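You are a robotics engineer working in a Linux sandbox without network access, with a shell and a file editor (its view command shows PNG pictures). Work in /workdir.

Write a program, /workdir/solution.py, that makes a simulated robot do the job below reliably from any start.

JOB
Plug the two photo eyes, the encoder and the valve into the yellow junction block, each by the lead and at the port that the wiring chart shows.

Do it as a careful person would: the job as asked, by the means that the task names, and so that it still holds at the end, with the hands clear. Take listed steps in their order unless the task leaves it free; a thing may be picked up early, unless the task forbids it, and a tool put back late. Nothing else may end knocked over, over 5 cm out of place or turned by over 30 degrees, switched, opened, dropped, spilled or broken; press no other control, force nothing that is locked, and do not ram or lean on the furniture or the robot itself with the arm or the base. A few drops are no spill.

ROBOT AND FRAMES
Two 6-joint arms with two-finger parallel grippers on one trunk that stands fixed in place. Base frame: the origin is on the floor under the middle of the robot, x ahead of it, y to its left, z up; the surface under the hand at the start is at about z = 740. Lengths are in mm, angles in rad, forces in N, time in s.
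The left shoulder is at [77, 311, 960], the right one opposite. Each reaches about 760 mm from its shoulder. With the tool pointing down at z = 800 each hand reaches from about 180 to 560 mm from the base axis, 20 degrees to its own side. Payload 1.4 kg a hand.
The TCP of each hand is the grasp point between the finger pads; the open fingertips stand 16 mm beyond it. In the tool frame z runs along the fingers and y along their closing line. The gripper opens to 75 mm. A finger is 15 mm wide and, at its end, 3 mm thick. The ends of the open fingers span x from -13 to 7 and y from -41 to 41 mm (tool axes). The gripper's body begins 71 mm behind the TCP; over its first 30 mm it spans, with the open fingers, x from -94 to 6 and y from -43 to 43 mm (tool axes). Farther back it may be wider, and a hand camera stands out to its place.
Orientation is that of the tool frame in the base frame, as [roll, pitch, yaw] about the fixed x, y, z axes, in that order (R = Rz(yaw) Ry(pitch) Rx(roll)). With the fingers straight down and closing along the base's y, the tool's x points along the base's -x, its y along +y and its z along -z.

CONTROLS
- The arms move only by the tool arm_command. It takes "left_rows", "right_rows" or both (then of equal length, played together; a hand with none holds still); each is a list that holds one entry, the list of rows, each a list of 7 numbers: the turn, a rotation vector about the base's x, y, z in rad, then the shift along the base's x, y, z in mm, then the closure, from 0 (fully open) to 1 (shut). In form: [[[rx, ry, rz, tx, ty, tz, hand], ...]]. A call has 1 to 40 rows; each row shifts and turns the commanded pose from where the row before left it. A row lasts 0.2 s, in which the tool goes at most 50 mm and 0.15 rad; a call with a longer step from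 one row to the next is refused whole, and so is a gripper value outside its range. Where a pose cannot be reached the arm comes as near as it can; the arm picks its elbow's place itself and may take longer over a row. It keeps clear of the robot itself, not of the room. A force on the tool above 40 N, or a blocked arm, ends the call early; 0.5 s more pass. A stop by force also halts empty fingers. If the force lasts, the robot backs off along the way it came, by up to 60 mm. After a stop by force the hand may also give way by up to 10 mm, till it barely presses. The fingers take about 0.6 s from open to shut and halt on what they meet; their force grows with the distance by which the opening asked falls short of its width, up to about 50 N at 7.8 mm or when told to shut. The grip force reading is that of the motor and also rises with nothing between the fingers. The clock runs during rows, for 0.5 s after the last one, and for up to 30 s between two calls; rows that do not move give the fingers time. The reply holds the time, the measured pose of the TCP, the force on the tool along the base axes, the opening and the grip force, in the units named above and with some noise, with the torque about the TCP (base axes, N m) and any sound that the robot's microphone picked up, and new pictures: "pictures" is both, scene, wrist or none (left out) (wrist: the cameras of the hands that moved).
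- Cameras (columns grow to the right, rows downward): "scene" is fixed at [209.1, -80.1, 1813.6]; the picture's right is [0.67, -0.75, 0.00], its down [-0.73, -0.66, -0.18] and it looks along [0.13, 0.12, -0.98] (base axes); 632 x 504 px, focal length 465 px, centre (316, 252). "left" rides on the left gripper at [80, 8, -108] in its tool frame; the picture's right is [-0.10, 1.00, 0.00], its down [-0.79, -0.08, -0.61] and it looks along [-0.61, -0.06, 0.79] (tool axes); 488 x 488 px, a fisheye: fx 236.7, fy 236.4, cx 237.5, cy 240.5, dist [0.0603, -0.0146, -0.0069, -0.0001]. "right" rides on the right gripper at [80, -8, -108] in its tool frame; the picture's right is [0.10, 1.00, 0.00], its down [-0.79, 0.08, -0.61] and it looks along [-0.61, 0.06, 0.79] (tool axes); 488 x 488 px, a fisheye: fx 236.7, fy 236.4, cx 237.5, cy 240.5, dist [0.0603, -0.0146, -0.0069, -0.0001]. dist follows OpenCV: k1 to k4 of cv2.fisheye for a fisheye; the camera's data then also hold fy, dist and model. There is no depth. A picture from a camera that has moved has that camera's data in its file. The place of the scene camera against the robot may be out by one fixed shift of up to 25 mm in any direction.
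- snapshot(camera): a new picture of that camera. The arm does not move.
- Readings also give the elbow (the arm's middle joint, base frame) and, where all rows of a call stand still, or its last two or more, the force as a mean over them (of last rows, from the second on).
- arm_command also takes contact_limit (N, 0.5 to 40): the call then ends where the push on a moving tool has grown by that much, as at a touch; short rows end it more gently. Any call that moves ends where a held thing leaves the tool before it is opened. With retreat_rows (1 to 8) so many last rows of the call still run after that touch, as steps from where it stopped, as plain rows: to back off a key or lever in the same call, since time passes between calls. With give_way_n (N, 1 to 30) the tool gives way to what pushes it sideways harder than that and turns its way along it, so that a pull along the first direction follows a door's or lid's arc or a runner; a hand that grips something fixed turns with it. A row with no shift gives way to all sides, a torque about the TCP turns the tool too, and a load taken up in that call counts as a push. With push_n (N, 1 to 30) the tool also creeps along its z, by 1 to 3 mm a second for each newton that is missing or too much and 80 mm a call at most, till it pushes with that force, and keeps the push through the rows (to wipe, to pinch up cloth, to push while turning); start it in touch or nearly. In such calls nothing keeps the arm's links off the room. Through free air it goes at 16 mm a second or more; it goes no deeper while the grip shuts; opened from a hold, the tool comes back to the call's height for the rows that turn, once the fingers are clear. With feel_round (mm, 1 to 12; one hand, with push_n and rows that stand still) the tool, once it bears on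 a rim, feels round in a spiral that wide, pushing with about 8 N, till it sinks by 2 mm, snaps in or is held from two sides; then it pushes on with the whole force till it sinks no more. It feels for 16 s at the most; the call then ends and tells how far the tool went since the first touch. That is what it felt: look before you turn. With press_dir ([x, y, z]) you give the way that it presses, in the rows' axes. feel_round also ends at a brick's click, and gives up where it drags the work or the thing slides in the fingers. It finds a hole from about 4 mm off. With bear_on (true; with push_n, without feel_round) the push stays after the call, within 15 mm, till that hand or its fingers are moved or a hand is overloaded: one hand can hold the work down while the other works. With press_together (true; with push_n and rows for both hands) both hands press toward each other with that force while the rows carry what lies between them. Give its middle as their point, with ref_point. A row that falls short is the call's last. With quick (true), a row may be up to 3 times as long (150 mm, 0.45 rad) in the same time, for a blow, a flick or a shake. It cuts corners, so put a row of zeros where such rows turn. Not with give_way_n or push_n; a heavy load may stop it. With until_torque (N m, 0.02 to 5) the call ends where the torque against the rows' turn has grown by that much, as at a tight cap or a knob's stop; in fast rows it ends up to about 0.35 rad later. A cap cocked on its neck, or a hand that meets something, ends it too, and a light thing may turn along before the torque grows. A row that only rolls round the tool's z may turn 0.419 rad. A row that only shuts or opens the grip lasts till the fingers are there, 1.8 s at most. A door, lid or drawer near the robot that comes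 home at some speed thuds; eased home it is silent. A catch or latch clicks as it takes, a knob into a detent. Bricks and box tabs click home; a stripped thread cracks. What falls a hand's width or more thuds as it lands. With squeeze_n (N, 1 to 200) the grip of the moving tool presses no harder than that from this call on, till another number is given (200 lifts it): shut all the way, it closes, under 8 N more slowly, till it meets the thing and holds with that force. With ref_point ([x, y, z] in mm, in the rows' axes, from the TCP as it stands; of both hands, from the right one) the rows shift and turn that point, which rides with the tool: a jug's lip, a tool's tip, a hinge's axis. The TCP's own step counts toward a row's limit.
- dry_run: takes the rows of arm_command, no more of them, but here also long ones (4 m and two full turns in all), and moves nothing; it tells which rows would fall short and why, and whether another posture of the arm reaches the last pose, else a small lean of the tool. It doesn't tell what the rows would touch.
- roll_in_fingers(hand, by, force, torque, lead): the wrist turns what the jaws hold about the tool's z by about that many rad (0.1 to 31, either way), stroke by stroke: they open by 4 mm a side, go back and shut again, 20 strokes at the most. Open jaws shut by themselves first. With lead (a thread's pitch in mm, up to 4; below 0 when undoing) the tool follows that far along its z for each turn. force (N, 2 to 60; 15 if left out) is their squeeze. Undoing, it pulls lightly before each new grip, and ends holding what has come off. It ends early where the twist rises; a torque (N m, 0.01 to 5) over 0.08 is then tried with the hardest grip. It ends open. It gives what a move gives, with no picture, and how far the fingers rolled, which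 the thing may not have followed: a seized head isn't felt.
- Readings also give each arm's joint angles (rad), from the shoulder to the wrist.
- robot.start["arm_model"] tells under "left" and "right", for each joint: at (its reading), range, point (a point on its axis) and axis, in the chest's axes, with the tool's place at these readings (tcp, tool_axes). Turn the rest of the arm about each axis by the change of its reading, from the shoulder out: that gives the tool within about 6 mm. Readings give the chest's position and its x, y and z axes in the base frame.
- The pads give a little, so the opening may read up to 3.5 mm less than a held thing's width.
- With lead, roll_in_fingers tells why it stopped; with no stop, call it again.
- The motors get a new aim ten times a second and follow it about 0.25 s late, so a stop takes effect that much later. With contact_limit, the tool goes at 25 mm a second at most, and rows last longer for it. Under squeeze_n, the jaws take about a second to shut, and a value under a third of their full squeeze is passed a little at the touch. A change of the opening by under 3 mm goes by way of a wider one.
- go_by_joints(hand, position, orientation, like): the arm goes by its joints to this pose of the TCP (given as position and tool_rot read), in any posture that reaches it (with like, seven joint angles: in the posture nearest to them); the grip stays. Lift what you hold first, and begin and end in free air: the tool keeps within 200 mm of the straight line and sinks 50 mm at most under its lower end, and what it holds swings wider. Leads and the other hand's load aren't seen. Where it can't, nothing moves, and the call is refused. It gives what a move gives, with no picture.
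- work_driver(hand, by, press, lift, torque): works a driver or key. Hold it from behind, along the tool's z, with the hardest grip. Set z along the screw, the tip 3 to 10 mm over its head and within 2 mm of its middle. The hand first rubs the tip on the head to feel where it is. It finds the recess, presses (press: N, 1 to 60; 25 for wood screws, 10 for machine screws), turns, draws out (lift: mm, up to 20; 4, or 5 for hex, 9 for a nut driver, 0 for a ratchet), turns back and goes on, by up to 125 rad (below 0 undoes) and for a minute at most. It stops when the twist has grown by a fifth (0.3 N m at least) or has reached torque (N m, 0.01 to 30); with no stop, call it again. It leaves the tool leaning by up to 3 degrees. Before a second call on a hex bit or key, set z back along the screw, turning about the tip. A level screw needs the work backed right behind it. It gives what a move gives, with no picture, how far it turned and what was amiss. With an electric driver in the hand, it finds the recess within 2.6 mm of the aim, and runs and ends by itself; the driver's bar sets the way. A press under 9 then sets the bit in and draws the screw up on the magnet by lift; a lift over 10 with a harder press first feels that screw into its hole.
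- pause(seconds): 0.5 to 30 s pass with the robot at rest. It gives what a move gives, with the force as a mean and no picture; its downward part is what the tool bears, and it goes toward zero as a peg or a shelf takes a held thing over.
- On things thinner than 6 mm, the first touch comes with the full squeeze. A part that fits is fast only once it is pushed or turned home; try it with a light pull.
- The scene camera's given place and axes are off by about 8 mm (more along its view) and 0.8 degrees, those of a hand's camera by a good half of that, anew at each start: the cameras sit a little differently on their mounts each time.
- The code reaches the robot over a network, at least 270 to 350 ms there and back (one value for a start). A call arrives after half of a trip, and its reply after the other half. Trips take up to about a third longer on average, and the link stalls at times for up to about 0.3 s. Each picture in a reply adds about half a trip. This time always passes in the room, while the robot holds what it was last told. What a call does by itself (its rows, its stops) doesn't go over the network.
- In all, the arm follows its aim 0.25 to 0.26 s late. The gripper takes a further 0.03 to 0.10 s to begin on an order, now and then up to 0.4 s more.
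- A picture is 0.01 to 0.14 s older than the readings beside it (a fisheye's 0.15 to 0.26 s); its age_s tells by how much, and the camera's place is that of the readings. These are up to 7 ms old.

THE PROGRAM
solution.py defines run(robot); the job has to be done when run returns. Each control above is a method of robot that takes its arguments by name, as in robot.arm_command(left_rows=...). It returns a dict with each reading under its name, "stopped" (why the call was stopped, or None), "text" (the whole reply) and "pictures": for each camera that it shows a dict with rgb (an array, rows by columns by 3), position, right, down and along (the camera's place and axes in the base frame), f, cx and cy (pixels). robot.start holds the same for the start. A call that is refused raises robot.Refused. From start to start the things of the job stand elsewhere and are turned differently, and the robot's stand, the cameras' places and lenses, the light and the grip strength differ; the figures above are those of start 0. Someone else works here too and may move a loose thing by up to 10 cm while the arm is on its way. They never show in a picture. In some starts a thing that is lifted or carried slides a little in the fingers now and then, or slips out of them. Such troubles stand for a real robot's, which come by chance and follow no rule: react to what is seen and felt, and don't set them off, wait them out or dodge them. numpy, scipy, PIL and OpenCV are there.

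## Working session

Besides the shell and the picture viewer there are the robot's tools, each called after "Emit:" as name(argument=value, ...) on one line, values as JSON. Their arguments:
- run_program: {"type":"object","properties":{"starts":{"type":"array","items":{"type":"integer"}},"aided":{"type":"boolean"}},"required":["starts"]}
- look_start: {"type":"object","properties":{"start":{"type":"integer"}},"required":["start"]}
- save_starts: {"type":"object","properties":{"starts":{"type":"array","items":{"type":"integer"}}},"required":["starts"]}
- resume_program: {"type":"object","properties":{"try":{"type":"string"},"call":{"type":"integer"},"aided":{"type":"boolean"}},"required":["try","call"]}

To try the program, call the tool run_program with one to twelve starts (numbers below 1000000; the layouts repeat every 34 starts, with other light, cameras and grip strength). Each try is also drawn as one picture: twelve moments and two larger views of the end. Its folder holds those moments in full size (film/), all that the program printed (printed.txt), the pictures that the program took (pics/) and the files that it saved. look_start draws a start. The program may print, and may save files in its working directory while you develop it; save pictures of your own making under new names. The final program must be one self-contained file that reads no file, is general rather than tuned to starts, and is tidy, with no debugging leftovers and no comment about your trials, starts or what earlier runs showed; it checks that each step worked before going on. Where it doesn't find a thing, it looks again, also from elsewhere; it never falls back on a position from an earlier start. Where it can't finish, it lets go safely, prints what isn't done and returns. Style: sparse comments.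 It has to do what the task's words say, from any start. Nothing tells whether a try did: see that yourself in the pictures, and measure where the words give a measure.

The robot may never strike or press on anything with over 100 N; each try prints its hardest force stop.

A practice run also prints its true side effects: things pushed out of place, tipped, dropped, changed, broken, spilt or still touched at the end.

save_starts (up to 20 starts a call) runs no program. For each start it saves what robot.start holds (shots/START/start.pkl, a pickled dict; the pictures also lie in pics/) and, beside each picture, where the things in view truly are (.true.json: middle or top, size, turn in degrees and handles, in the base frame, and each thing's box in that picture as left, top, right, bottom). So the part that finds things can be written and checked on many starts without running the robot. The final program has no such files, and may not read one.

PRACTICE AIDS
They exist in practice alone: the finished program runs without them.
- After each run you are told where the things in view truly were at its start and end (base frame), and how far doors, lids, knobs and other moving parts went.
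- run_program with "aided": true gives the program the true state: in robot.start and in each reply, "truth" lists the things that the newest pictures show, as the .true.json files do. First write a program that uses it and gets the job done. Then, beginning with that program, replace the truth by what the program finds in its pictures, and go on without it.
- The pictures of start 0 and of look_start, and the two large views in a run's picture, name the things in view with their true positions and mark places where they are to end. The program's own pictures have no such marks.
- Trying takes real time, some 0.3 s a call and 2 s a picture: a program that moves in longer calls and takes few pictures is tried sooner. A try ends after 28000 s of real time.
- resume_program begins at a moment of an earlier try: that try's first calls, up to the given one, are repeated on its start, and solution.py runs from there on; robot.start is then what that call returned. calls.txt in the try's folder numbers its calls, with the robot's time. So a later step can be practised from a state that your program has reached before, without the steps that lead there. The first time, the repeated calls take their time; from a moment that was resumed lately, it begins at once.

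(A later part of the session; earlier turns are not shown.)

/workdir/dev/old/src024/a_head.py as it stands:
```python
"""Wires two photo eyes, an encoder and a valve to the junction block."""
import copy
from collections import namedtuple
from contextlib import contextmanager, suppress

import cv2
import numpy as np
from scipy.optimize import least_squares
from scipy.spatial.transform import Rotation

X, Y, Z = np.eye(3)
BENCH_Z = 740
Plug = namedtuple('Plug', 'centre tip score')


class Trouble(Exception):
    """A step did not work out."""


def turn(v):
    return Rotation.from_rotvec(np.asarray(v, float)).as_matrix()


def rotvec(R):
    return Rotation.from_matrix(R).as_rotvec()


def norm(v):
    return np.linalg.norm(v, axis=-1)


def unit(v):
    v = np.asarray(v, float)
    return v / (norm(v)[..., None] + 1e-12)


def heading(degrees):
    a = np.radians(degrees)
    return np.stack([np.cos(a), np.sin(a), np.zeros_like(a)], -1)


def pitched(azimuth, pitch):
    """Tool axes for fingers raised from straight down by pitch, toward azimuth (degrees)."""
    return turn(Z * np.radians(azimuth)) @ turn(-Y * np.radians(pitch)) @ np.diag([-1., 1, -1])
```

View /workdir/view/a.png

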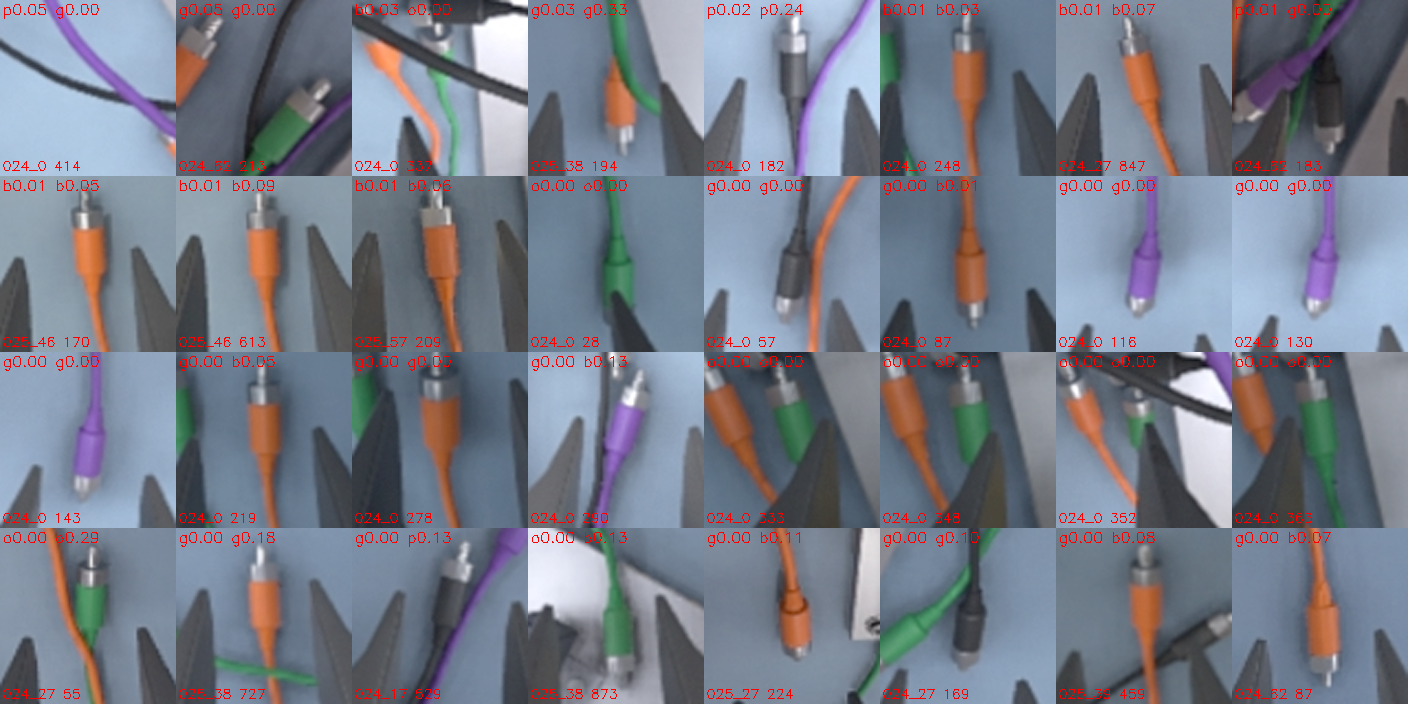

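```bash
cd /workdir; ls; wc -l src/*; cat build.sh; cat src/a_head.py src/b_cam.py
```

```text
__pycache__
build.sh
dev
pics
runs
shots
solution.py
src
start0
view
   48 src/a_head.py
   61 src/b_cam.py
  223 src/c_model.py
   40 src/d_plate.py
  101 src/e_see.py
  104 src/e_spot.py
   36 src/e_wiring.py
   67 src/f_kin.py
  163 src/g_arm.py
  209 src/h_plan.py
  449 src/j_job.py
 1501 total
#!/bin/bash
# build.sh [dev|final] [extra file]
cd /workdir
if [ "$1" = final ]; then cat src/*.py | grep -v '# dev$' > solution.py; else cat src/a_head.py dev/devlog.py $(ls src/*.py | grep -v a_head) $2 > solution.py; fi
python3 -m py_compile solution.py && wc -l solution.py
"""Wires two photo eyes, an encoder and a valve to the junction block."""
import copy
from collections import Counter, namedtuple
from contextlib import contextmanager, suppress

import cv2
import numpy as np
from scipy.optimize import least_squares
from scipy.spatial.transform import Rotation

X, Y, Z = np.eye(3)
BENCH_Z = 740
COLOURS = ('green', 'orange', 'purple', 'black')
Lead = namedtuple('Lead', 'colour device port side')
Plug = namedtuple('Plug', 'centre tip score')


class Trouble(Exception):
    """A step did not work out."""


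def turn(v):
    return Rotation.from_rotvec(np.asarray(v, float)).as_matrix()


def rotvec(R):
    return Rotation.from_matrix(R).as_rotvec()


def norm(v):
    return np.linalg.norm(v, axis=-1)


def unit(v):
    v = np.asarray(v, float)
    return v / (norm(v)[..., None] + 1e-12)


def heading(degrees):
    a = np.radians(degrees)
    return np.stack([np.cos(a), np.sin(a), np.zeros_like(a)], -1)


def pitched(azimuth, pitch):
    """Tool axes for fingers raised from straight down by pitch, toward azimuth (degrees)."""
    return turn(Z * np.radians(azimuth)) @ turn(-Y * np.radians(pitch)) @ np.diag([-1., 1, -1])


class Camera:
    def __init__(self, picture):
        self.rgb = picture['rgb']
        self.image = self.rgb.astype(np.float32)
        self.t = np.array(picture['position'], float)
        self.R = Rotation.from_matrix(np.c_[picture['right'], picture['down'], picture['along']]).as_matrix()
        self.f = np.array([picture['f'], picture.get('fy', picture['f'])])
        self.c = np.array([picture['cx'], picture['cy']], float)
        self.k = np.array(picture['dist'], float)
        self.hidden, self.tones = np.zeros(self.rgb.shape[:2], np.uint8), {}

    def at(self, R, t):
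        cam = copy.copy(self)
        cam.R, cam.t = R, np.array(t, float)
        return cam

    def within(self, R, t):
        """This camera in the frame that has axes R and origin t."""
        return self.at(R.T @ self.R, (self.t - t) @ R)

    def moved(self, x, pivot):
        """This camera after the world has shifted by x[:3] and turned by x[3:] about pivot."""
        Q = turn(x[3:])
        return self.within(Q, pivot + x[:3] - Q @ pivot)

    def without(self, shapes):
        """This camera with the convex shapes (lists of corners) hidden too."""
        cam = copy.copy(self)
        cam.hidden, cam.tones = self.hidden.copy(), {}
        for corners in shapes:
            if ((corners - self.t) @ self.R[:, 2] > 0).all():
                cv2.fillConvexPoly(cam.hidden, cv2.convexHull(self.project(corners).round().astype(np.int32)), 1)
        return cam

    def stretch(self, angle):
        a, k = angle * angle, self.k
        return 1 + a * (k[0] + a * (k[1] + a * (k[2] + a * k[3])))

    def project(self, P):
        v = (np.asarray(P, float) - self.t) @ self.R
        r = np.hypot(v[..., 0], v[..., 1]) + 1e-12
        angle = np.minimum(np.arctan2(r, v[..., 2]), 1.5)
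        return v[..., :2] * (angle * self.stretch(angle) / r)[..., None] * self.f + self.c

    def shows(self, uv, margin=5):
        inside = (uv > margin).all(-1) & (uv < np.array(self.rgb.shape[1::-1]) - margin).all(-1)
        return inside & (norm(uv - self.c) < 265 - margin)

    def ray(self, uv):
        m = (np.asarray(uv, float) - self.c) / self.f
        r = norm(m) + 1e-12
        angle = r
        for _ in range(6):
            angle = r / self.stretch(angle)
        return np.concatenate([m * (np.sin(angle) / r)[..., None], np.cos(angle)[..., None]], -1) @ self.R.T

    def at_height(self, uv, z):
        v = self.ray(uv)
        return self.t + v * ((z - self.t[2]) / v[..., 2])[..., None]
```

```bash
cd /workdir; cat src/j_job.py
```

```text
LANE_START, LANE_GAP = (100, 38), 38  # where the trailing plug of a lead is laid, and how far behind each that lies there
LANE_ENDS = (80, 558), (125, 558)  # for the leading plugs of the inner and the outer lead on either side
PUSHES = ((6, 10), (8, 14), (9, 18), (10, 22))  # mm past the socket's rim, N


def places(x, y, step):
    """Where the centre of a lying plug could be within these ranges."""
    x, y = combine(np.arange(*x, step), np.arange(*y, step))
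    return np.c_[x, y, 7 + 10 * ((np.abs(x) < 64) & (np.abs(y) < 359))]


class Job:
    def __init__(self, robot):
        self.robot, self.room, self.rng = robot, Room(), np.random.default_rng(0)
        self.fit = np.r_[430, 0, BENCH_Z, np.zeros(13)]
        self.arms = [Arm(robot, side, self.fit[:3]) for side in ('left', 'right')]
        self.misses, self.fumbles, self.taken = [], [], None

    def park(self, arm):
        if np.abs(arm.q - arm.rest).max() > .15:
            arm.travel(arm.rest, self.room)

    def move(self, arm, q, speed=45):
        self.park(self.arms[arm is self.arms[0]])
        arm.travel(q, self.room, speed)

    def aim(self, arm, eye, azimuth=0, pitch=10):
        """Brings an arm's camera to a place, pitched further up where need be."""
        R = np.array([pitched(azimuth, pitch + more) for more in range(0, 40, 5)])
        p = np.array(eye) - R @ arm.eye.t
        k = (arm.solve(p, R)[1] >= 0).argmax()
        self.move(arm, arm.nearest(p[k], R[k]))

    def locate(self, arm, cam, doubt, keep=True):
        """The camera as the plate in its picture places it, or None. Improves the arms' calibration."""
        placed, share = register(cam, self.room.solids, doubt)
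        log('  reg', share, placed.t - cam.t, np.degrees(rotvec(placed.R @ cam.R.T)))  # dev
        dump('reg', arm, placed, share=share, seated=dict(self.room.seated))  # dev
        if share < .4:
            return None
        if keep:
            arm.sightings.append((arm.q, *arm.tool(placed)))
            self.fit = calibrate(self.arms, self.fit)
        return placed

    def find_plate(self):
        for arm in self.arms:
            pictures = [arm.eye.rgb]
            for x, y in ((330, 200), (380, 60), (260, 330), (260, 100)):
                self.aim(arm, (np.array([x, y * arm.sign, 1080]) - self.fit[:3]) @ turn(Z * self.fit[3]))
                pictures.append(arm.look().rgb)
                mount, contrast = locate_camera(arm.eye, pictures, arm.read('grip_width'))
                log('mount', mount, contrast)  # dev
                if contrast < .35:
                    continue
                arm.eye = arm.eye.at(arm.eye.R, mount)
                place = spot_bar(arm.camera(), 30, (190, 330), (35, 110))
                if place is not None:
                    cam = arm.camera().within(turn(Z * place[3]), place[:3])
                    if not self.arms[0].sightings:
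                        self.fit[:4] += np.r_[turn(Z * self.fit[3]) @ place[:3], place[3]]
                        self.fit = calibrate(self.arms, self.fit)
                    if self.locate(arm, cam, 1.3):
                        break
            else:
                raise Trouble(f'the {arm.side} hand does not find the junction block')
            arm.width = 10
            for eye, azimuth in (((0, 250, 280), -70), ((0, 60, 280), 70)):
                self.aim(arm, np.array(eye) * [1, arm.sign, 1], azimuth * arm.sign, 0)
                self.locate(arm, arm.look(), 1.3)
            log('fit', self.fit[:3], np.degrees(self.fit[3:]))  # dev

    def masked(self, cam, colour):
        shapes = [corners(*stalk) for stalk in self.room.stalks()]
        return cam.without(shapes + FITTINGS if colour == 'black' else shapes)

    def view(self, x, y):
        """A picture of the bench from above that place."""
        arm = self.arms[0 if y > 0 else 1]
        arm.width = 10
        height = max([330] + [top[2] + 180 for _, top in self.room.arches()])
        self.aim(arm, (min(x, x + 440 - self.fit[0]), y, height))
        cam = self.locate(arm, arm.look(), .6, len(arm.sightings) < 5) or arm.camera()
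        dump('view', arm, cam, seated=dict(self.room.seated))  # dev
        self.viewer = arm  # dev
        return cam

    def loose(self, cams, colour):
        plugs = find_plugs([self.masked(cam, colour) for cam in cams], colour, places((-150, 400), (-620, 620), 3))
        log('search', colour, *[(p.centre, p.tip, round(p.score, 2)) for p in plugs], truths(self, self.viewer, colour))  # dev
        dump('search', self.viewer, cams[-1], colour=colour, plugs=plugs, seated=dict(self.room.seated))  # dev
        return [plug for plug in plugs if all(norm(plug.centre - miss) > 20 for miss in self.misses)]

    def search(self, colour, near, reach):
        """A loose plug of this lead within reach of that y, and the views that show it."""
        side, y = np.sign(near), np.clip(abs(near), 90, 370)
        cams = [self.view(-70, side * (y + 80))]
        for x, y, least in ((-70, y - 80, .55), (-10, y, .5), (-70, 480 - y, .48), (-70, -120, .45), (-70, -350, .42)):
            cams.append(self.view(x, side * y))
            for plug in self.loose(cams, colour):
                if plug.score > least and abs(plug.centre[1] - near) < reach:
                    return plug, [self.masked(cam, 'black') for cam in cams]
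        self.misses = []
        raise Trouble(f'no loose {colour} plug is to be seen')

    def survey(self, leads):
        """Where the plugs of these leads lie, first the one that is further to the device's side."""
        cams, ends = [self.view(-70, y) for y in (-380, -150, 150, 380)], {}
        for lead in leads:
            plugs = [plug for plug in self.loose(cams, lead.colour) if plug.score > .45] or [Plug(np.array([200, LENGTH / 2, 7]), Y, 0)]
            first = plugs[0].centre
            second = next((plug.centre for plug in plugs if norm(plug.centre - first) > 200), first - LENGTH * np.sign(plugs[0].tip[1]) * Y)
            ends[lead] = sorted((first, second), key=lambda centre: -centre[1] * lead.side)
        return ends

    def hover(self, grasp, colour, plug):
        """Looks at a plug from close by and returns where it lies."""
        arm = grasp.arm
        p, R, out = grasp.pose(plug)
        arm.width = 18 if grasp.neck else 30
        self.move(arm, arm.nearest(p + 90 * out, R, arm.solve(p, R)[0]))
        self.locate(arm, arm.look(), .5)
        cam = self.masked(arm.camera(), colour)
        plugs = find_plugs([cam], colour, places(*(plug.centre[:2, None] + [-120, 120]), 2))
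        log('hover', *[(p.centre, p.tip, round(p.score, 2)) for p in plugs])  # dev
        dump('hover', arm, cam, colour=colour, plugs=plugs)  # dev
        plugs = [seen for seen in plugs if seen.score > (.42 if same(seen, plug) else .6)]
        if not plugs:
            self.misses.append(plug.centre)
            raise Trouble(f'the {colour} plug is not where it seemed')
        return min(plugs, key=lambda seen: norm(seen.centre - plug.centre) / 200 - seen.score)

    def follow(self, grasp, colour, plug):
        """Where the plug lies now, seen between the fingertips."""
        arm = grasp.arm
        cam = self.masked(arm.look(), colour)
        plug = fit_plug([cam], colour, plug.centre, plug.tip, (3.5, 3.5, 0, 0, 0, .12))
        log(' near', plug.centre, plug.tip, plug.score, (arm.pose[0] - grasp.pose(plug)[0]) @ arm.pose[1], arm.read('force'))  # dev
        dump('near', arm, cam, colour=colour, plugs=[plug])  # dev
        if plug.score < .33:
            raise Trouble(f'lost sight of the {colour} plug')
        return plug

    def pick(self, grasp, colour, plug, heights=(40, 14, 10)):
        """Takes a lying plug and returns how it sits in the tool frame."""
        for height in heights:
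            p, R, out = grasp.pose(plug)
            grasp.arm.line(p + height * out, R, 20 if height > 20 else 4.5)
            plug = self.follow(grasp, colour, plug)
        grasp.arm.grip(14 if grasp.neck else 21 + abs(grasp.skew) / 4)
        return self.clasp(grasp, colour, plug)

    def clasp(self, grasp, colour, plug):
        arm = grasp.arm
        p, R, out = grasp.pose(plug)
        arm.line(p - 2 * out, R, 3)
        log(' down', (arm.pose[0] - p) @ R, (arm.pose[0] - p)[2], arm.read('force'))  # dev
        q = arm.q
        pressed = arm.loaded(q, -3 * Z * (norm(arm.read('force')) < 15))
        arm.play([pressed], 5, q)
        arm.grip(0)
        at, axes = arm.pose
        log(' shut', (at - p) @ R, (at - p)[2], np.degrees(rotvec(axes @ R.T)) @ R, arm.read('grip_width'), arm.read('force'))  # dev
        dump('shut', arm, arm.look()); log('  ', truths(self, arm, colour, plug.centre))  # dev
        arm.play([q], 5, pressed)
        if not (grasp.neck or 10 < arm.read('grip_width') < 14.5):
            raise Trouble(f'the fingers missed the {colour} plug')
        tip = unit(plug.tip @ axes * [1, 0, 1])
        held = Plug((plug.centre - p) @ R * [1, 0, 1] + 1.8 * grasp.flip * np.cross(tip, Y), tip, 1)
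        self.taken = at, axes
        arm.line(at + 35 * Z, axes, 10)
        return self.in_hand(arm, arm.look(), colour, held)

    def in_hand(self, arm, cam, colour, held):
        p, R = arm.tool(cam)
        cam = cam.within(R, p)
        seen = fit_held(cam, colour, held)
        log('  held', seen.centre, seen.tip, seen.score, arm.read('grip_width'))  # dev
        dump('held', arm, cam, colour=colour, plugs=[seen], prior=held)  # dev
        if seen.score < .33:
            raise Trouble(f'the {colour} plug has slipped')
        return seen

    def lower(self, arm, p, R):
        """Carries what the hand holds to the bench."""
        arm.travel(arm.nearest(p + 40 * Z, R, arm.solve(p, R)[0]), self.room, 30)
        arm.line(p + 10 * Z, R)
        self.taken = None
        arm.line(p - Z, R, 3)

    def set_down(self, grasp, held, rest, via=()):
        p, R, _ = grasp._replace(lean=rest.lean, skew=0).pose(rest)
        p[2] = max(p[2], (rest.centre - R @ held.centre)[2])
        if len(via):
            grasp.arm.line(p + 55 * Z, R, 15, via + p - rest.centre)
        self.lower(grasp.arm, p, R)

    def regrasp(self, grasp, colour, held, rest):
        """Swings the hand to the slant for the socket while its half open fingers fence the plug in."""
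        arm = grasp.arm
        arm.grip(17)
        p, R = arm.pose
        laid = Plug((p + R @ held.centre) * [1, 1, 0] + 7 * Z, unit(R @ held.tip * [1, 1, 0]), 1)
        p, R, _ = grasp_pose(laid.centre, laid.tip, np.linspace(grasp.slant, SLANT, 7), 1, np.full(7, rest.lean))
        arm.play(arm.nearest(p + 3 * Z, R, arm.q), 25)
        cam = self.masked(arm.look(), colour)
        plugs = find_plugs([cam], colour, places(*(laid.centre[:2, None] + [-45, 45]), 2))
        log('caged', laid.centre, *[(p.centre, p.tip, round(p.score, 2)) for p in plugs])  # dev
        dump('near', arm, cam, colour=colour, plugs=plugs)  # dev
        if not plugs or plugs[0].tip @ laid.tip < .7:
            raise Trouble(f'the {colour} plug has sprung away')
        grasp = Grasp(arm, SLANT, 1, rest.lean, 0, np.clip(np.degrees(np.cross(plugs[0].tip, laid.tip)[2]), -25, 25))
        if norm((grasp.pose(plugs[0])[0] - arm.pose[0])[:2]) < 4:
            return self.clasp(grasp, colour, plugs[0])
        arm.grip(28)
        return self.pick(grasp, colour, plugs[0], (25, 14, 10))

    def let_go(self, arm):
        arm.grip(24)
        arm.shift(50 * unit(Z - arm.pose[1][:, 2]))

    def sight(self, arm, colour, held, doubt, keep):
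        """The tool's true pose and the plug in its fingers, seen over the plate."""
        cam = arm.look()
        seen = self.in_hand(arm, cam, colour, held)
        if seen.tip @ held.tip < .985 or norm(seen.centre - held.centre) > 9:
            raise Trouble(f'the {colour} plug has slid in the fingers')
        p, R = arm.pose
        cam = cam.without([p + plug_corners(seen, 30) @ R.T])
        placed = self.locate(arm, cam, doubt, keep) or self.locate(arm, cam, 1, False)
        if placed is None:
            raise Trouble('the plate is not recognised from close by')
        return (*arm.tool(placed), seen)

    def align(self, arm, colour, held, target, gaps):
        """Brings the pin's end upright over the target. Returns its height over it."""
        for k in range(len(gaps) + 4):
            p, R, seen = self.sight(arm, colour, held, *((.5, True) if k == 0 and len(gaps) > 2 else (.25, False)))
            pin = seen.centre + 24 * seen.tip
            error = p + R @ pin - target
            log(' align', error, R @ seen.tip, truths(self, arm, colour, target))  # dev
            if k >= len(gaps) and norm(error[:2]) < (.7, 1, 1.5, 2.5)[k - len(gaps)] and 0 < error[2] < 6:
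                return error[2]
            axes = turn(np.cross(R @ seen.tip, -Z) * (k < len(gaps) - 1)) @ R
            at, now = arm.pose
            goal = target + gaps[min(k, len(gaps) - 1)] * Z - axes @ pin
            arm.line(at + now @ R.T @ (goal - p), now @ R.T @ axes, 8)
        raise Trouble('the plug does not come to stand over its socket')

    def push(self, arm, colour, held, socket, gap):
        """Pushes the plug down from that height. True if it is then fast in the socket."""
        def press(depth, force):
            nonlocal asked
            q = arm.loaded(arm.solve(p - (gap + depth) * Z, R, start)[0], -force * Z)
            arm.play([q], 6, asked)
            asked = asked if arm.short else q

        def offset():
            at, axes, seen = self.sight(arm, colour, held, .9, False)
            log(' push', at + axes @ seen.centre - socket, axes @ seen.tip, arm.pose[0] - p, arm.read('force'), arm.heard, truths(self, arm, colour, socket))  # dev
            return at + axes @ seen.centre - socket

        start = asked = arm.q
        p, R = arm.pose
        arm.heard = ''
        try:
            for step in ((.5, 0), (2, 3), (4, 6)):
                press(*step)
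            if offset()[2] > 22.8:
                return False
            for step in PUSHES:
                if 'snap' not in arm.heard:
                    press(*step)
            seat = offset() - SEAT * Z
            return 'snap' in arm.heard and abs(seat[2]) < 2.5 and norm(seat) < 12
        finally:
            if not arm.reply['stopped']:
                arm.play([arm.q], 10, asked)

    def is_seated(self, cam, colour, name):
        socket = SOCKETS[name]
        seen = fit_outline(cam, colour, Plug(socket + SEAT * Z, -Z, 1), np.cross(Z, socket - cam.t), (.5, 1, 4, .06, .02, .001))
        log('seated', name, seen.centre - socket, seen.score)  # dev
        dump('seated', self.arms[0] if DEV['pic'].get('left', (0,))[0] > DEV['pic'].get('right', (0,))[0] else self.arms[1], cam, colour=colour, plugs=[seen], name=name)  # dev
        return seen.score > .4 and abs(seen.centre[2] - socket[2] - SEAT) < 3

    def insert(self, arm, colour, held, name, pose):
        socket = SOCKETS[name]
        self.move(arm, arm.solve(*pose)[0], 30)
        ahead = unit(arm.pose[1][:, 2] * [1, 1, 0])
        for k, probe in enumerate((0, -2.5, 2.5, -5, 5)):
            gap = self.align(arm, colour, held, socket + probe * ahead, (5, 3) if k else (16, 8, 3))
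            if self.push(arm, colour, held, socket, gap):
                self.room.seated[name], self.taken = colour, None
                arm.grip(24)
                arm.shift(-45 * arm.pose[1][:, 2], 10)
                return
            arm.shift(8 * Z, 5)
        raise Trouble(f'the {colour} plug does not go into {name}')

    def recover(self):
        """Lays a held plug back where it was taken, and raises the hands."""
        for arm in self.arms:
            if arm.width == 0 and self.taken:
                with suppress(Trouble):
                    arm.shift(25 * Z, 10)
                with suppress(Trouble):
                    self.lower(arm, *self.taken)
            if arm.pose[0][2] < 150 or arm.width == 0:
                for _ in range(3):
                    with suppress(Trouble):
                        arm.shift(3 * Z)
                        self.let_go(arm)
                        break
        self.taken = None

    @contextmanager
    def guarded(self):
        try:
            yield
        except Trouble as trouble:
            say(trouble)  # dev
            self.recover()

    def attempts(self, count):
        """Yields for each try a bias on the planner's costs: more chance, and less of the grasps that have failed."""
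        self.misses, self.fumbles = [], []
        for k in range(count):
            yield lambda grasp: self.rng.uniform(0, 8 * k) + 35 * self.fumbles.count(grasp.neck)

    def take(self, colour, plug, plan):
        """Picks a plug up. Returns where it lay, the grasp, how it sits in it and where to set it down, if anywhere."""
        for _ in range(3):
            grasp, rest = plan(plug)
            plug, before = self.hover(grasp, colour, plug), plug
            if same(plug, before):
                break
        try:
            return plug, grasp, self.pick(grasp, colour, plug), rest
        except Trouble:
            self.fumbles.append(grasp.neck)
            raise

    def slide_out(self, lead, leading, trailing, waiting):
        """Draws a lead lengthwise to its device's side, so that its trailing plug comes to lie before the block."""
        start = np.array([LANE_START[0] + waiting * LANE_GAP, LANE_START[1] * lead.side, 7.])
        end = np.array([*LANE_ENDS[is_outer(lead, self.room.leads)], 7.]) * [1, lead.side, 1]
        for bias in self.attempts(4):
            with self.guarded():
                plug, _ = self.search(lead.colour, leading[1], 240)
                plug, grasp, held, rest = self.take(lead.colour, plug, lambda at: plan_slide(self.room, self.arms, at, end, bias))
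                self.set_down(grasp, held, rest, sweep(plug.centre, trailing, start, lead.side))
                self.let_go(grasp.arm)
                say(lead.colour, 'slid out')  # dev
                return

    def connect(self, lead, name, y):
        """Brings a plug of a lead into the named socket; of two loose ones, that near this y."""
        colour, others = lead.colour, set(COLOURS) - {lead.colour}
        stances = good_stances(self.room, self.arms, name)
        anchor = next((SOCKETS[other] for other, seated in self.room.seated.items() if seated == colour), None)
        for bias in self.attempts(5 if stances else 0):
            with self.guarded():
                plug, cams = self.search(colour, y, 240 if anchor is None else np.inf)
                _, grasp, held, rest = self.take(colour, plug, lambda at: plan_pick(self.room, self.arms, list(stances), at, lambda: resting_places(at, cams, others, anchor), bias))
                if rest:
                    y = rest.centre[1]
                    self.set_down(grasp, held, rest)
                    if not turns_in_hand(grasp, stances):
                        self.let_go(grasp.arm)
                        say(colour, 'fetched')  # dev
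                        continue
                    held = self.regrasp(grasp, colour, held, rest)
                self.insert(grasp.arm, colour, held, name, stances[grasp.arm])
                say(colour, name, 'in')  # dev
                return

    def wire_block(self):
        """Lays the leads out from front to back, so that none is drawn across another, and plugs each into the block
        as soon as its cable would not arch over a port that is still to be served."""
        laid, tries = [], Counter()
        while leads := [lead for lead in self.room.leads if lead.port not in self.room.seated and tries[lead] < 5]:
            ends = self.survey(leads)
            laid = [lead for lead in leads if lead.device in self.room.seated or tries[lead] > 2 or lead in laid and ends[lead][0][1] * lead.side > 440]
            lead = next((lead for lead in laid if not is_outer(lead, leads)), None)
            if lead:
                self.connect(lead, lead.port, ends[lead][1][1])
                laid.remove(lead)
            else:
                lead = min((lead for lead in leads if lead not in laid), key=lambda lead: depth(*ends[lead]))
                self.slide_out(lead, *ends[lead], len(laid))
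                laid.append(lead)
            tries[lead] += 1

    def wire_devices(self):
        for lead in sorted(self.room.leads, key=lambda lead: is_outer(lead, self.room.leads)):
            if lead.device not in self.room.seated:
                self.connect(lead, lead.device, 440 * lead.side)

    def inspect(self):
        """Looks at each plug in its socket, and forgets those that are no longer there."""
        for name, colour in list(self.room.seated.items()):
            y = SOCKETS[name][1]
            arm = self.arms[0 if y > 0 else 1]
            for aside in (20, -50, 80):
                self.aim(arm, (-150, y + aside * arm.sign, 240), 0, 35)
                cam = self.locate(arm, arm.look(), .6, False)
                if cam and self.is_seated(cam, colour, name):
                    break
            else:
                say(name, 'is empty')  # dev
                del self.room.seated[name]

    def undone(self):
        return [f'the {lead.colour} lead is not plugged into {name}' for lead in self.room.leads for name in (lead.device, lead.port) if name not in self.room.seated]


def is_outer(lead, leads):
    return any(other.side == lead.side and abs(SOCKETS[other.device][1]) < abs(SOCKETS[lead.device][1]) for other in leads)


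def depth(one, other):
    """How far back a lead with these ends lies at the middle of the plate."""
    return np.interp(0, *np.array(sorted([one[1::-1].tolist(), other[1::-1].tolist()])).T)


def same(plug, other):
    return norm(plug.centre - other.centre) < 20 and plug.tip @ other.tip > .95


def run(robot):
    job = Job(robot)
    job.find_plate()
    for arm in job.arms:  # dev
        for eye, pitch in (((-30, 40, 260), 45), ((-90, 150, 330), 40)):  # dev
            job.aim(arm, np.array(eye) * [1, arm.sign, 1], 0, pitch)  # dev
            dump('chart', arm, arm.look())  # dev
    job.room.leads = WIRING
    for _ in range(2):
        for step in (job.wire_block, job.wire_devices, job.inspect):
            with job.guarded():
                step()
        if not job.undone():
            break
    for arm in job.arms:
        with job.guarded():
            job.park(arm)
    for line in job.undone():
        print('Not done:', line)
```

```bash
cd /workdir; cat src/c_model.py src/d_plate.py src/e_see.py
```

```text
# colour of each material: log brightness, log blue/red, log green/magenta
LOOKS = dict(unknown=(0, 0, 0), table=(-.1, .42, .03), steel=(0, .03, 0), yellow=(0, -1.3, .5), navy=(-.95, .4, 0),
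             black=(-1.1, 0, 0), red=(-.5, -1, -.55), blue=(-.2, 1.1, -.1), label=(.25, 0, 0), brass=(-.2, -.7, .15),
             hole=(-.8, 0, 0), green=(-.3, .35, .6), orange=(-.05, -1.2, -.1), purple=(-.5, .5, -.6))
MATS = list(LOOKS)
LOOK = np.array([LOOKS[m] for m in MATS], float)
SPREAD = np.array([.35, .12, .08])


def features(rgb):
    l = np.log(rgb.astype(np.float32) + 15)
    r, g, b = l[..., 0], l[..., 1], l[..., 2]
    return np.stack([np.log(rgb.astype(np.float32).mean(-1) + 15), b - r, g - (r + b) / 2], -1)


def sample(img, uv):
    shape = uv.shape[:-1]
    uv = uv.reshape(-1, 2).astype(np.float32)
    n = len(uv)
    uv = np.concatenate([uv, np.zeros((512 - n % 512, 2), np.float32)]).reshape(-1, 512, 2)
    out = cv2.remap(img, uv[..., 0], uv[..., 1], cv2.INTER_LINEAR, borderMode=cv2.BORDER_REPLICATE)
    return out.reshape(-1, *img.shape[2:])[:n].reshape(*shape, *img.shape[2:])


class Box:
    def __init__(self, mat, x, y, z):
        self.mat, self.lo, self.hi = MATS.index(mat), np.array([x[0], y[0], z[0]], float), np.array([x[1], y[1], z[1]], float)

    def hit(self, o, d):
        a, b = (self.lo - o) / d, (self.hi - o) / d
        near = np.minimum(a, b)
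        t = near.max(1)
        return np.where((t < np.maximum(a, b).min(1)) & (t > 0), t, np.inf), near.argmax(1)

    def edges(self, eye, counts):
        P, T = [], []
        for k in range(3):
            n = counts[k]
            i, j = (k + 1) % 3, (k + 2) % 3
            for a in (self.lo, self.hi) if n else ():
                for b in (self.lo, self.hi):
                    p = np.empty((n, 3))
                    p[:, k] = np.linspace(self.lo[k] + 1.5, self.hi[k] - 1.5, n + 2)[1:-1]
                    p[:, i], p[:, j] = a[i], b[j]
                    P.append(p)
                    T.append(np.tile(np.eye(3)[k], (n, 1)))
        return np.vstack(P), np.vstack(T)

    def counts(self):
        return [0 if s < 5 else int(min(s / 2.5, 14 + s / 6)) for s in self.hi - self.lo]


class Cyl:
    def __init__(self, mat, axis, centre, r, span, r_end=None):
        self.mat, self.k, self.r, self.span = MATS.index(mat), axis, r, span
        self.ij = [i for i in range(3) if i != axis]
        self.c = np.array(centre, float)
        self.taper = 0 if r_end is None else (r_end - r) / (span[1] - span[0])
        self.lo, self.hi = np.insert(self.c - r, axis, span[0]), np.insert(self.c + r, axis, span[1])

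    def radius(self, along):
        return self.r + self.taper * (along - self.span[0])

    def hit(self, o, d):
        q, e, r, s = o[self.ij] - self.c, d[:, self.ij], self.radius(o[self.k]), self.taper * d[:, self.k]
        a, b = (e * e).sum(1) - s * s, e @ q - s * r
        disc = b * b - a * (q @ q - r * r)
        root = np.sqrt(np.maximum(disc, 0))
        ends = (np.array(self.span)[:, None] - o[self.k]) / d[:, self.k]
        side, cap = (-b - root) / a, ends.min(0)
        t = np.maximum(side, cap)
        ok = (disc > 0) & (t < np.minimum((root - b) / a, ends.max(0))) & (t > 0)
        return np.where(ok, t, np.inf), (cap > side).astype(int)

    def edges(self, eye, counts):
        n, m = counts
        q = eye[self.ij] - self.c
        graze = np.arctan2(q[1], q[0]) + np.array([-1, 1]) * np.arccos(np.clip(self.radius(eye[self.k]) / (np.hypot(*q) + 1e-9), -1, 1))
        ring = (np.arange(n) + .5) * 2 * np.pi / n + graze[0]
        ang = np.r_[ring, ring, np.repeat(graze, m)]
        out = np.c_[np.cos(ang), np.sin(ang)]
        P, T = np.zeros((2, len(ang), 3))
        P[:, self.k] = np.r_[np.repeat(self.span, n), np.tile(np.linspace(*self.span, m + 2)[1:-1], 2)]
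        P[:, self.ij] = self.c + self.radius(P[:, self.k, None]) * out
        T[:2 * n, self.ij] = out[:2 * n, ::-1] * [-1, 1]
        T[2 * n:, self.ij] = self.taper * out[2 * n:]
        T[2 * n:, self.k] = 1
        return P, T

    def counts(self):
        h = self.span[1] - self.span[0]
        return int(self.density * (6 + 2 * self.r)), 0 if h < 3 else int(self.density * h / 1.5)

    density = 1


def corners(lo, hi):
    return np.stack(np.meshgrid(*np.c_[lo, hi]), -1).reshape(-1, 3)


def cast(solids, o, d):
    d = np.where(np.abs(d) < 1e-9, 1e-9, d)
    t, mat, face = np.full(len(d), np.inf), np.zeros(len(d), int), np.full(len(d), -1)
    for i, s in enumerate(solids):
        ts, f = s.hit(o, d)
        m = ts < t
        t[m], mat[m], face[m] = ts[m], s.mat, 3 * i + f[m]
    return t, mat, face


class Outline:
    """The edges of a model that a camera sees, with the change of colour across each."""

    def __init__(self, cam, solids, plain=(), hidden=None, counts=None):
        counts = counts or [s.counts() for s in solids]
        P, T = map(np.vstack, zip(*[s.edges(cam.t, c) for s, c in zip(solids, counts)]))
        uv = cam.project(P)
        tang = cam.project(P + .5 * T) - uv
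        size = norm(tang)
        n = np.c_[tang[:, 1], -tang[:, 0]] / (size[:, None] + 1e-9)
        idx = np.flatnonzero(cam.shows(uv) & (size > .08))
        if hidden is not None:
            idx = idx[sample(hidden, uv[idx]) == 0]
        P, uv, n, size = P[idx], uv[idx], n[idx], size[idx]
        everything = list(solids) + list(plain)
        dist = norm(P - cam.t)
        seen = cast(everything, cam.t, (P - cam.t) / dist[:, None])[0] > dist - .3
        (_, m0, f0), (_, m1, f1), (_, m2, f2), (_, m3, f3) = (cast(everything, cam.t, cam.ray(uv + k * n)) for k in (-1.6, -.15, .15, 1.6))
        diff = (LOOK[m3] - LOOK[m0]) / SPREAD
        strength = norm(diff)
        signed = strength > np.where((m0 > 0) & (m3 > 0), 1, 2.5)
        ok = seen & (f1 != f2) & (f0 != f3) & (m0 == m1) & (m2 == m3)
        self.weight = (np.where(signed, np.minimum(strength / 3, 1), np.where(m0 == m3, .2, .5)) * np.minimum(size * 3, 1))[ok]
        self.axis = (diff / (strength[:, None] + 1e-9) / SPREAD * signed[:, None])[ok]
        self.expect = np.where(signed, np.clip(strength, 1.5, 5), 1.5)[ok]
        self.idx, self.P, self.n, self.signed = idx[ok], P[ok], n[ok], signed[ok]

    def response(self, step):
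        """How well colour steps (points, ..., 3) match the expected ones, from 0 to 1."""
        shape = (-1,) + (1,) * (step.ndim - 2)
        along = np.maximum((step * self.axis.reshape(*shape, 3)).sum(-1), 0)
        s = np.where(self.signed.reshape(shape), along, norm(step / SPREAD))
        return np.tanh(s / (.6 * self.expect.reshape(shape)))

    def match(self, cam, reach):
        """Pixel positions of the picture's edges next to the model's, and how sure each is."""
        uv = cam.project(self.P)
        s = np.arange(-reach - 2.5, reach + 2.51, .5)
        at = uv[:, None] + s[:, None] * self.n[:, None]
        side = self.n[:, None, ::-1] * [.7, -.7]
        rgb = sum(sample(cam.image, at + k * side) for k in (-1, 0, 1)) / 3
        f = features(rgb)
        rows = np.arange(len(uv))
        grad = norm(rgb[:, 6:-4] - rgb[:, 4:-6])
        resp = self.response(f[:, 8:-2] - f[:, 2:-8])
        s = s[5:-5]
        peak = np.zeros(grad.shape, bool)
        peak[:, 1:-1] = (grad[:, 1:-1] >= grad[:, :-2]) & (grad[:, 1:-1] > grad[:, 2:])
        score = peak * resp * np.exp(-.5 * (s / reach) ** 2) * (grad / (grad.max(1, keepdims=True) + 1e-6)) ** .3
        k = np.clip(score.argmax(1), 1, len(s) - 2)
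        a, b, c = grad[rows, k - 1], grad[rows, k], grad[rows, k + 1]
        shift = s[k] + .25 * np.clip((a - c) / np.minimum(a - 2 * b + c, -1e-6), -1, 1)
        return uv + shift[:, None] * self.n, resp[rows, k] * peak[rows, k]


def jacobian(cam, P, pivot):
    uv = cam.project(P)
    moves = [np.broadcast_to(e, P.shape) for e in np.eye(3)] + [np.cross(e, P - pivot) for e in np.eye(3)]
    return uv, np.stack([(cam.project(P + m * h) - uv) / h for m, h in zip(moves, [.1] * 3 + [1e-3] * 3)], -1)


def climb(score, spread, tries):
    """The values within the spread that score best, by cross-entropy search."""
    rng = np.random.default_rng(0)
    mean, cov = np.zeros(len(spread)), np.diag(spread ** 2)
    for _ in range(7):
        guesses = mean + rng.standard_normal((tries, len(spread))) @ np.linalg.cholesky(cov).T
        best = guesses[np.argsort(-score(guesses, cov))[:tries // 40]]
        mean, cov = best.mean(0), np.cov(best.T) * 1.3 + np.diag(spread ** 2) * 1e-4
    return mean


def search(cam, outline, pivot, spread):
    """The camera that lays the outline best on the picture, within the given spread."""
    pick = np.random.default_rng(0).choice(len(outline.P), min(350, len(outline.P)), False, outline.weight / outline.weight.sum())
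    part = copy.copy(outline)
    for name in ('P', 'n', 'axis', 'expect', 'signed', 'weight'):
        setattr(part, name, getattr(outline, name)[pick])
    uv, J = jacobian(cam, part.P, pivot)
    f = features(cam.rgb)

    def score(x, cov):
        blur = float(np.clip(np.median(np.sqrt(np.einsum('nik,kl,nil->n', J, cov, J))) / 4, 1, 5))
        smooth = cv2.GaussianBlur(f, (0, 0), blur)
        at, off = uv[:, None] + (J @ x.T).transpose(0, 2, 1), part.n[:, None] * blur
        step = sample(smooth, at + off) - sample(smooth, at - off)
        return part.weight @ part.response(step * .8) / part.weight.sum() - .003 * ((x / spread) ** 2).sum(1)

    return cam.moved(climb(score, spread, 1500), pivot)


def refine(cam, make_outline, pivot, spread, reaches=(5, 3, 2, 1.5)):
    """Fits the camera to the picture's edges. Returns it, the share of edges found and its covariance."""
    total = np.zeros(6)
    for reach in reaches:
        outline = make_outline(cam)
        if len(outline.P) < 30:
            return cam, 0., np.diag(spread ** 2)
        found, sure = outline.match(cam, reach)
        uv, J = jacobian(cam, outline.P, pivot)
        A, b = np.einsum('ni,nik->nk', outline.n, J), ((found - uv) * outline.n).sum(1)
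        x = np.zeros(6)
        for scale in np.geomspace(reach * .6, max(.45, reach * .15), 6):
            r = b - A @ x
            w = outline.weight * sure / (1 + (r / scale) ** 2) ** 2
            H = (A.T * w) @ A + np.diag(1 / spread ** 2)
            x = np.linalg.solve(H, (A.T * w) @ b - total / spread ** 2)
        total += x
        cam = cam.moved(x, pivot)
    share = outline.weight @ (sure * (np.abs(b - A @ x) < .9)) / outline.weight.sum()
    return cam, share, np.linalg.inv(H)


# Plate frame: x across the plate (away from the robot), y along it, z up from the bench; mm.
SOCKETS = {name: np.array(p) for name, p in {
    **{port: (10.6, 95 - 38 * k, 41.2) for k, port in enumerate('ABCDEF')},
    'near eye': (10.5, 295, 53.6), 'far eye': (10.5, 200, 53.6),
    'encoder': (20.6, -200, 71.5), 'valve': (26.4, -295, 53.6)}.items()}


def plate_model():
    parts = [Box('steel', (-64.1, 64.1), (-358.9, 358.9), (9.9, 10)), Box('yellow', (-27, 27.5), (-124.2, 124.2), (10, 33.2))]
    for x, y, z in SOCKETS.values():
        parts += [Cyl('steel', 2, (x, y), 9.3, (z - 8.5, z - 6)), Cyl('steel', 2, (x, y), 7.7, (z - 6, z)),
                  Cyl('hole', 2, (x, y), 2.9, (z - .1, z + .05))]
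    for y in (295, 200, -200, -295):
        parts.append(Box('label', (-59.6, -41.6), (y - 37, y + 37), (10, 10.1)))
    for y in (295, 200):
        parts += [Box('navy', (-24, 24.8), (y - 11.5, y + 11.5), (10.4, 45)), Cyl('green', 2, (-15.6, y), 1.8, (45, 45.5))]
        parts += [Cyl('red', 0, (y, z), 4.8, (-24.8, -24)) for z in (19.4, 33.5)]
    parts += [Box('steel', (-1.4, 4.4), (-225.7, -174.3), (10, 61.3)), Box('steel', (-27.5, -1.4), (-225.7, -174.3), (10, 11.9)),
              Cyl('black', 0, (-200, 34.5), 24.6, (4.4, 33.8)), Box('black', (4.4, 32.1), (-210.4, -189.6), (34.5, 63.1)),
              Box('steel', (-33.6, 10.8), (-306.8, -283.2), (12, 37.7)), Box('black', (10.8, 40.7), (-307.5, -282.5), (11, 45))]
    for x in (-23.4, -5.4):
        parts += [Cyl('brass', 2, (x, -295), 5.5, (37.7, 44.8)), Cyl('blue', 2, (x, -295), 4.7, (44.8, 47.8))]
    return parts


def plug_model(colour, centre=(0, 0, 0)):
    """A plug standing on its pin."""
    at, z = centre[:2], centre[2]
    parts = [Cyl('steel', 2, at, 1.3, (z - 23.8, z - 22.3), 2.4), Cyl('steel', 2, at, 2.4, (z - 22.3, z - 15)),
             Cyl('steel', 2, at, 6.8, (z - 15, z - 7)), Cyl(colour, 2, at, 6.3, (z - 7, z + 14.3)), Cyl(colour, 2, at, 4, (z + 14.3, z + 25), 2.4)]
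    for part in parts:
        part.density = 2
    return parts


PLATE = plate_model()
BENCH = [Box('table', (-100, 300), (-480, 480), (-20, 0))]
FITTINGS = [corners(part.lo - 1, part.hi + 1) for part in PLATE[1:]]


# Outline of a finger as its camera sees it; tool axes, y counted outward from the inner face.
FINGER = np.array([(6, 6.9, -6), (6, 3.1, 15.5), (6, 2.5, 16.2), (6, .9, 16.2), (5, .3, 16.2), (-5.8, .1, 14.1), (-24.7, .7, -6)])


def finger_outline(width):
    points = np.vstack([np.linspace(a, b, 3 + int(norm(b - a) / 2)) for a, b in zip(FINGER, FINGER[1:])]) + Y * width / 2
    along = np.repeat(np.diff(FINGER, axis=0), 3 + (norm(np.diff(FINGER, axis=0)) / 2).astype(int), axis=0)
    return np.vstack([points, points * [1, -1, 1]]), unit(np.vstack([along, along * [-1, 1, -1]]))


def locate_camera(cam, pictures, width):
    """Where the camera sits in the tool frame, from the dark fingers in pictures with different backgrounds."""
    bright = np.max([features(rgb)[..., 0] for rgb in pictures], 0)
    points, along = finger_outline(width)
    tangent = unit(cam.project(points + .1 * along) - cam.project(points))
    outward = tangent[:, ::-1] * [-1, 1]
    grid = np.stack(np.meshgrid(*[np.arange(-9, 10)] * 3), -1).reshape(-1, 3)
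    shift = np.zeros(3)
    for step, reach in ((1.8, 2), (.3, 1), (.1, 1)):
        uv = cam.project(points - (shift + step * grid)[:, None])
        contrast = np.tanh((sample(bright, uv + reach * outward) - sample(bright, uv - reach * outward)) / .5).mean(1)
        shift = shift + step * grid[contrast.argmax()]
    return cam.t + shift, contrast.max()


def hand_mask(cam, width):
    """The pixels that the hand hides from its camera, which is given in the tool frame."""
    finger = np.vstack([FINGER, [(6, 0, -62), (6, 24, -62), (-30, 24, -62), (-60, 0, -62)]]) + Y * width / 2
    body = [(x, y * max(50, width / 2 + 26), z) for x in (-40, 8) for y in (-1, 1) for z in (-60, -100, -190)]
    mask = np.zeros(cam.rgb.shape[:2], np.uint8)
    for part in (finger, finger * [1, -1, 1], body):
        cv2.fillConvexPoly(mask, cv2.convexHull(cam.project(part).round().astype(np.int32)), 1)
    return cv2.dilate(mask, np.ones((3, 3), np.uint8))


def spot_bar(cam, height, lengths, widths):
    """Rough x, y, z and turn of the ground under the nearest yellow bar of this size; None if there is none."""
    f = cv2.GaussianBlur(features(cam.rgb), (0, 0), 1)
    count, labels = cv2.connectedComponents(((f[..., 1] < -.55) & (f[..., 2] > .2)).astype(np.uint8))
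    found = []
    for k in range(1, count):
        uv = np.argwhere(labels == k)[:, ::-1]
        if len(uv) < 300 or (cam.ray(uv)[:, 2] > -.2).any():
            continue
        P = cam.at_height(uv, height) * [1, 1, 0]
        along = np.linalg.eigh(np.cov(P.T))[1][:, 2]
        along *= np.sign(along[1])
        R = np.c_[np.cross(along, Z), along, Z]
        low, high = np.percentile(P @ R, (1, 99), axis=0)
        if lengths[0] < (high - low)[1] < lengths[1] and widths[0] < (high - low)[0] < widths[1]:
            found.append(np.r_[R @ (low + high) / 2, np.arctan2(-along[0], along[1])])
    return min(found, key=lambda place: place[0], default=None)


def register(cam, solids, doubt):
    """Corrects a camera that is given in the plate's frame, and tells what share of the plate's edges fit."""
    def outline(c):
        return Outline(c, solids, BENCH, c.hidden)

    first = outline(cam)
    if len(first.P) < 150:
        return cam, 0.
    pivot = np.median(first.P, 0)
    spread = doubt * np.array([10, 10, 8, .04, .04, .04])
    if doubt > .3:
        cam = search(cam, first, pivot, spread)
    return refine(cam, outline, pivot, spread)[:2]


def plug_axes(tip, side):
    """Axes of a plug's model: z toward the cable, y toward the given side."""
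    x = unit(np.cross(tip, side))
    return np.stack([x, np.cross(x, tip), -tip], -1)


def plug_corners(plug, cable=0):
    return plug.centre + corners((-9, -9, -27), (9, 9, 27 + cable)) @ plug_axes(plug.tip, Y + .01 * X).T


def fit_outline(cam, colour, guess, side, spread):
    """The plug whose outline fits best near a guess. The spread holds shifts and turns in the plug's axes."""
    solids, spread = plug_model(colour), np.array(spread)
    seen = cam.within(plug_axes(guess.tip, side), guess.centre)
    outline = Outline(seen, solids)
    if len(outline.P) < 30:
        return guess._replace(score=0)
    seen, share, _ = refine(search(seen, outline, np.zeros(3), spread), lambda c: Outline(c, solids), np.zeros(3), spread, (2, 1.5))
    axes = cam.R @ seen.R.T
    return Plug(cam.t - axes @ seen.t, -axes[:, 2], share)


def fit_held(cam, colour, guess):
    """The plug between the fingers, for a camera given in the tool frame."""
    firm = fit_outline(cam, colour, guess, Y, (.5, 1.5, 4, .04, .01, .001))
    if firm.score > .64:
        return firm
    slid = fit_outline(cam, colour, guess, Y, (4, 1.5, 7, .04, .2, .001))
    log('  slid', firm.score, slid.score, (slid.centre - guess.centre) @ plug_axes(guess.tip, Y), np.degrees(np.cross(guess.tip, slid.tip)))  # dev
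    return slid if slid.score > firm.score + .08 else firm
```

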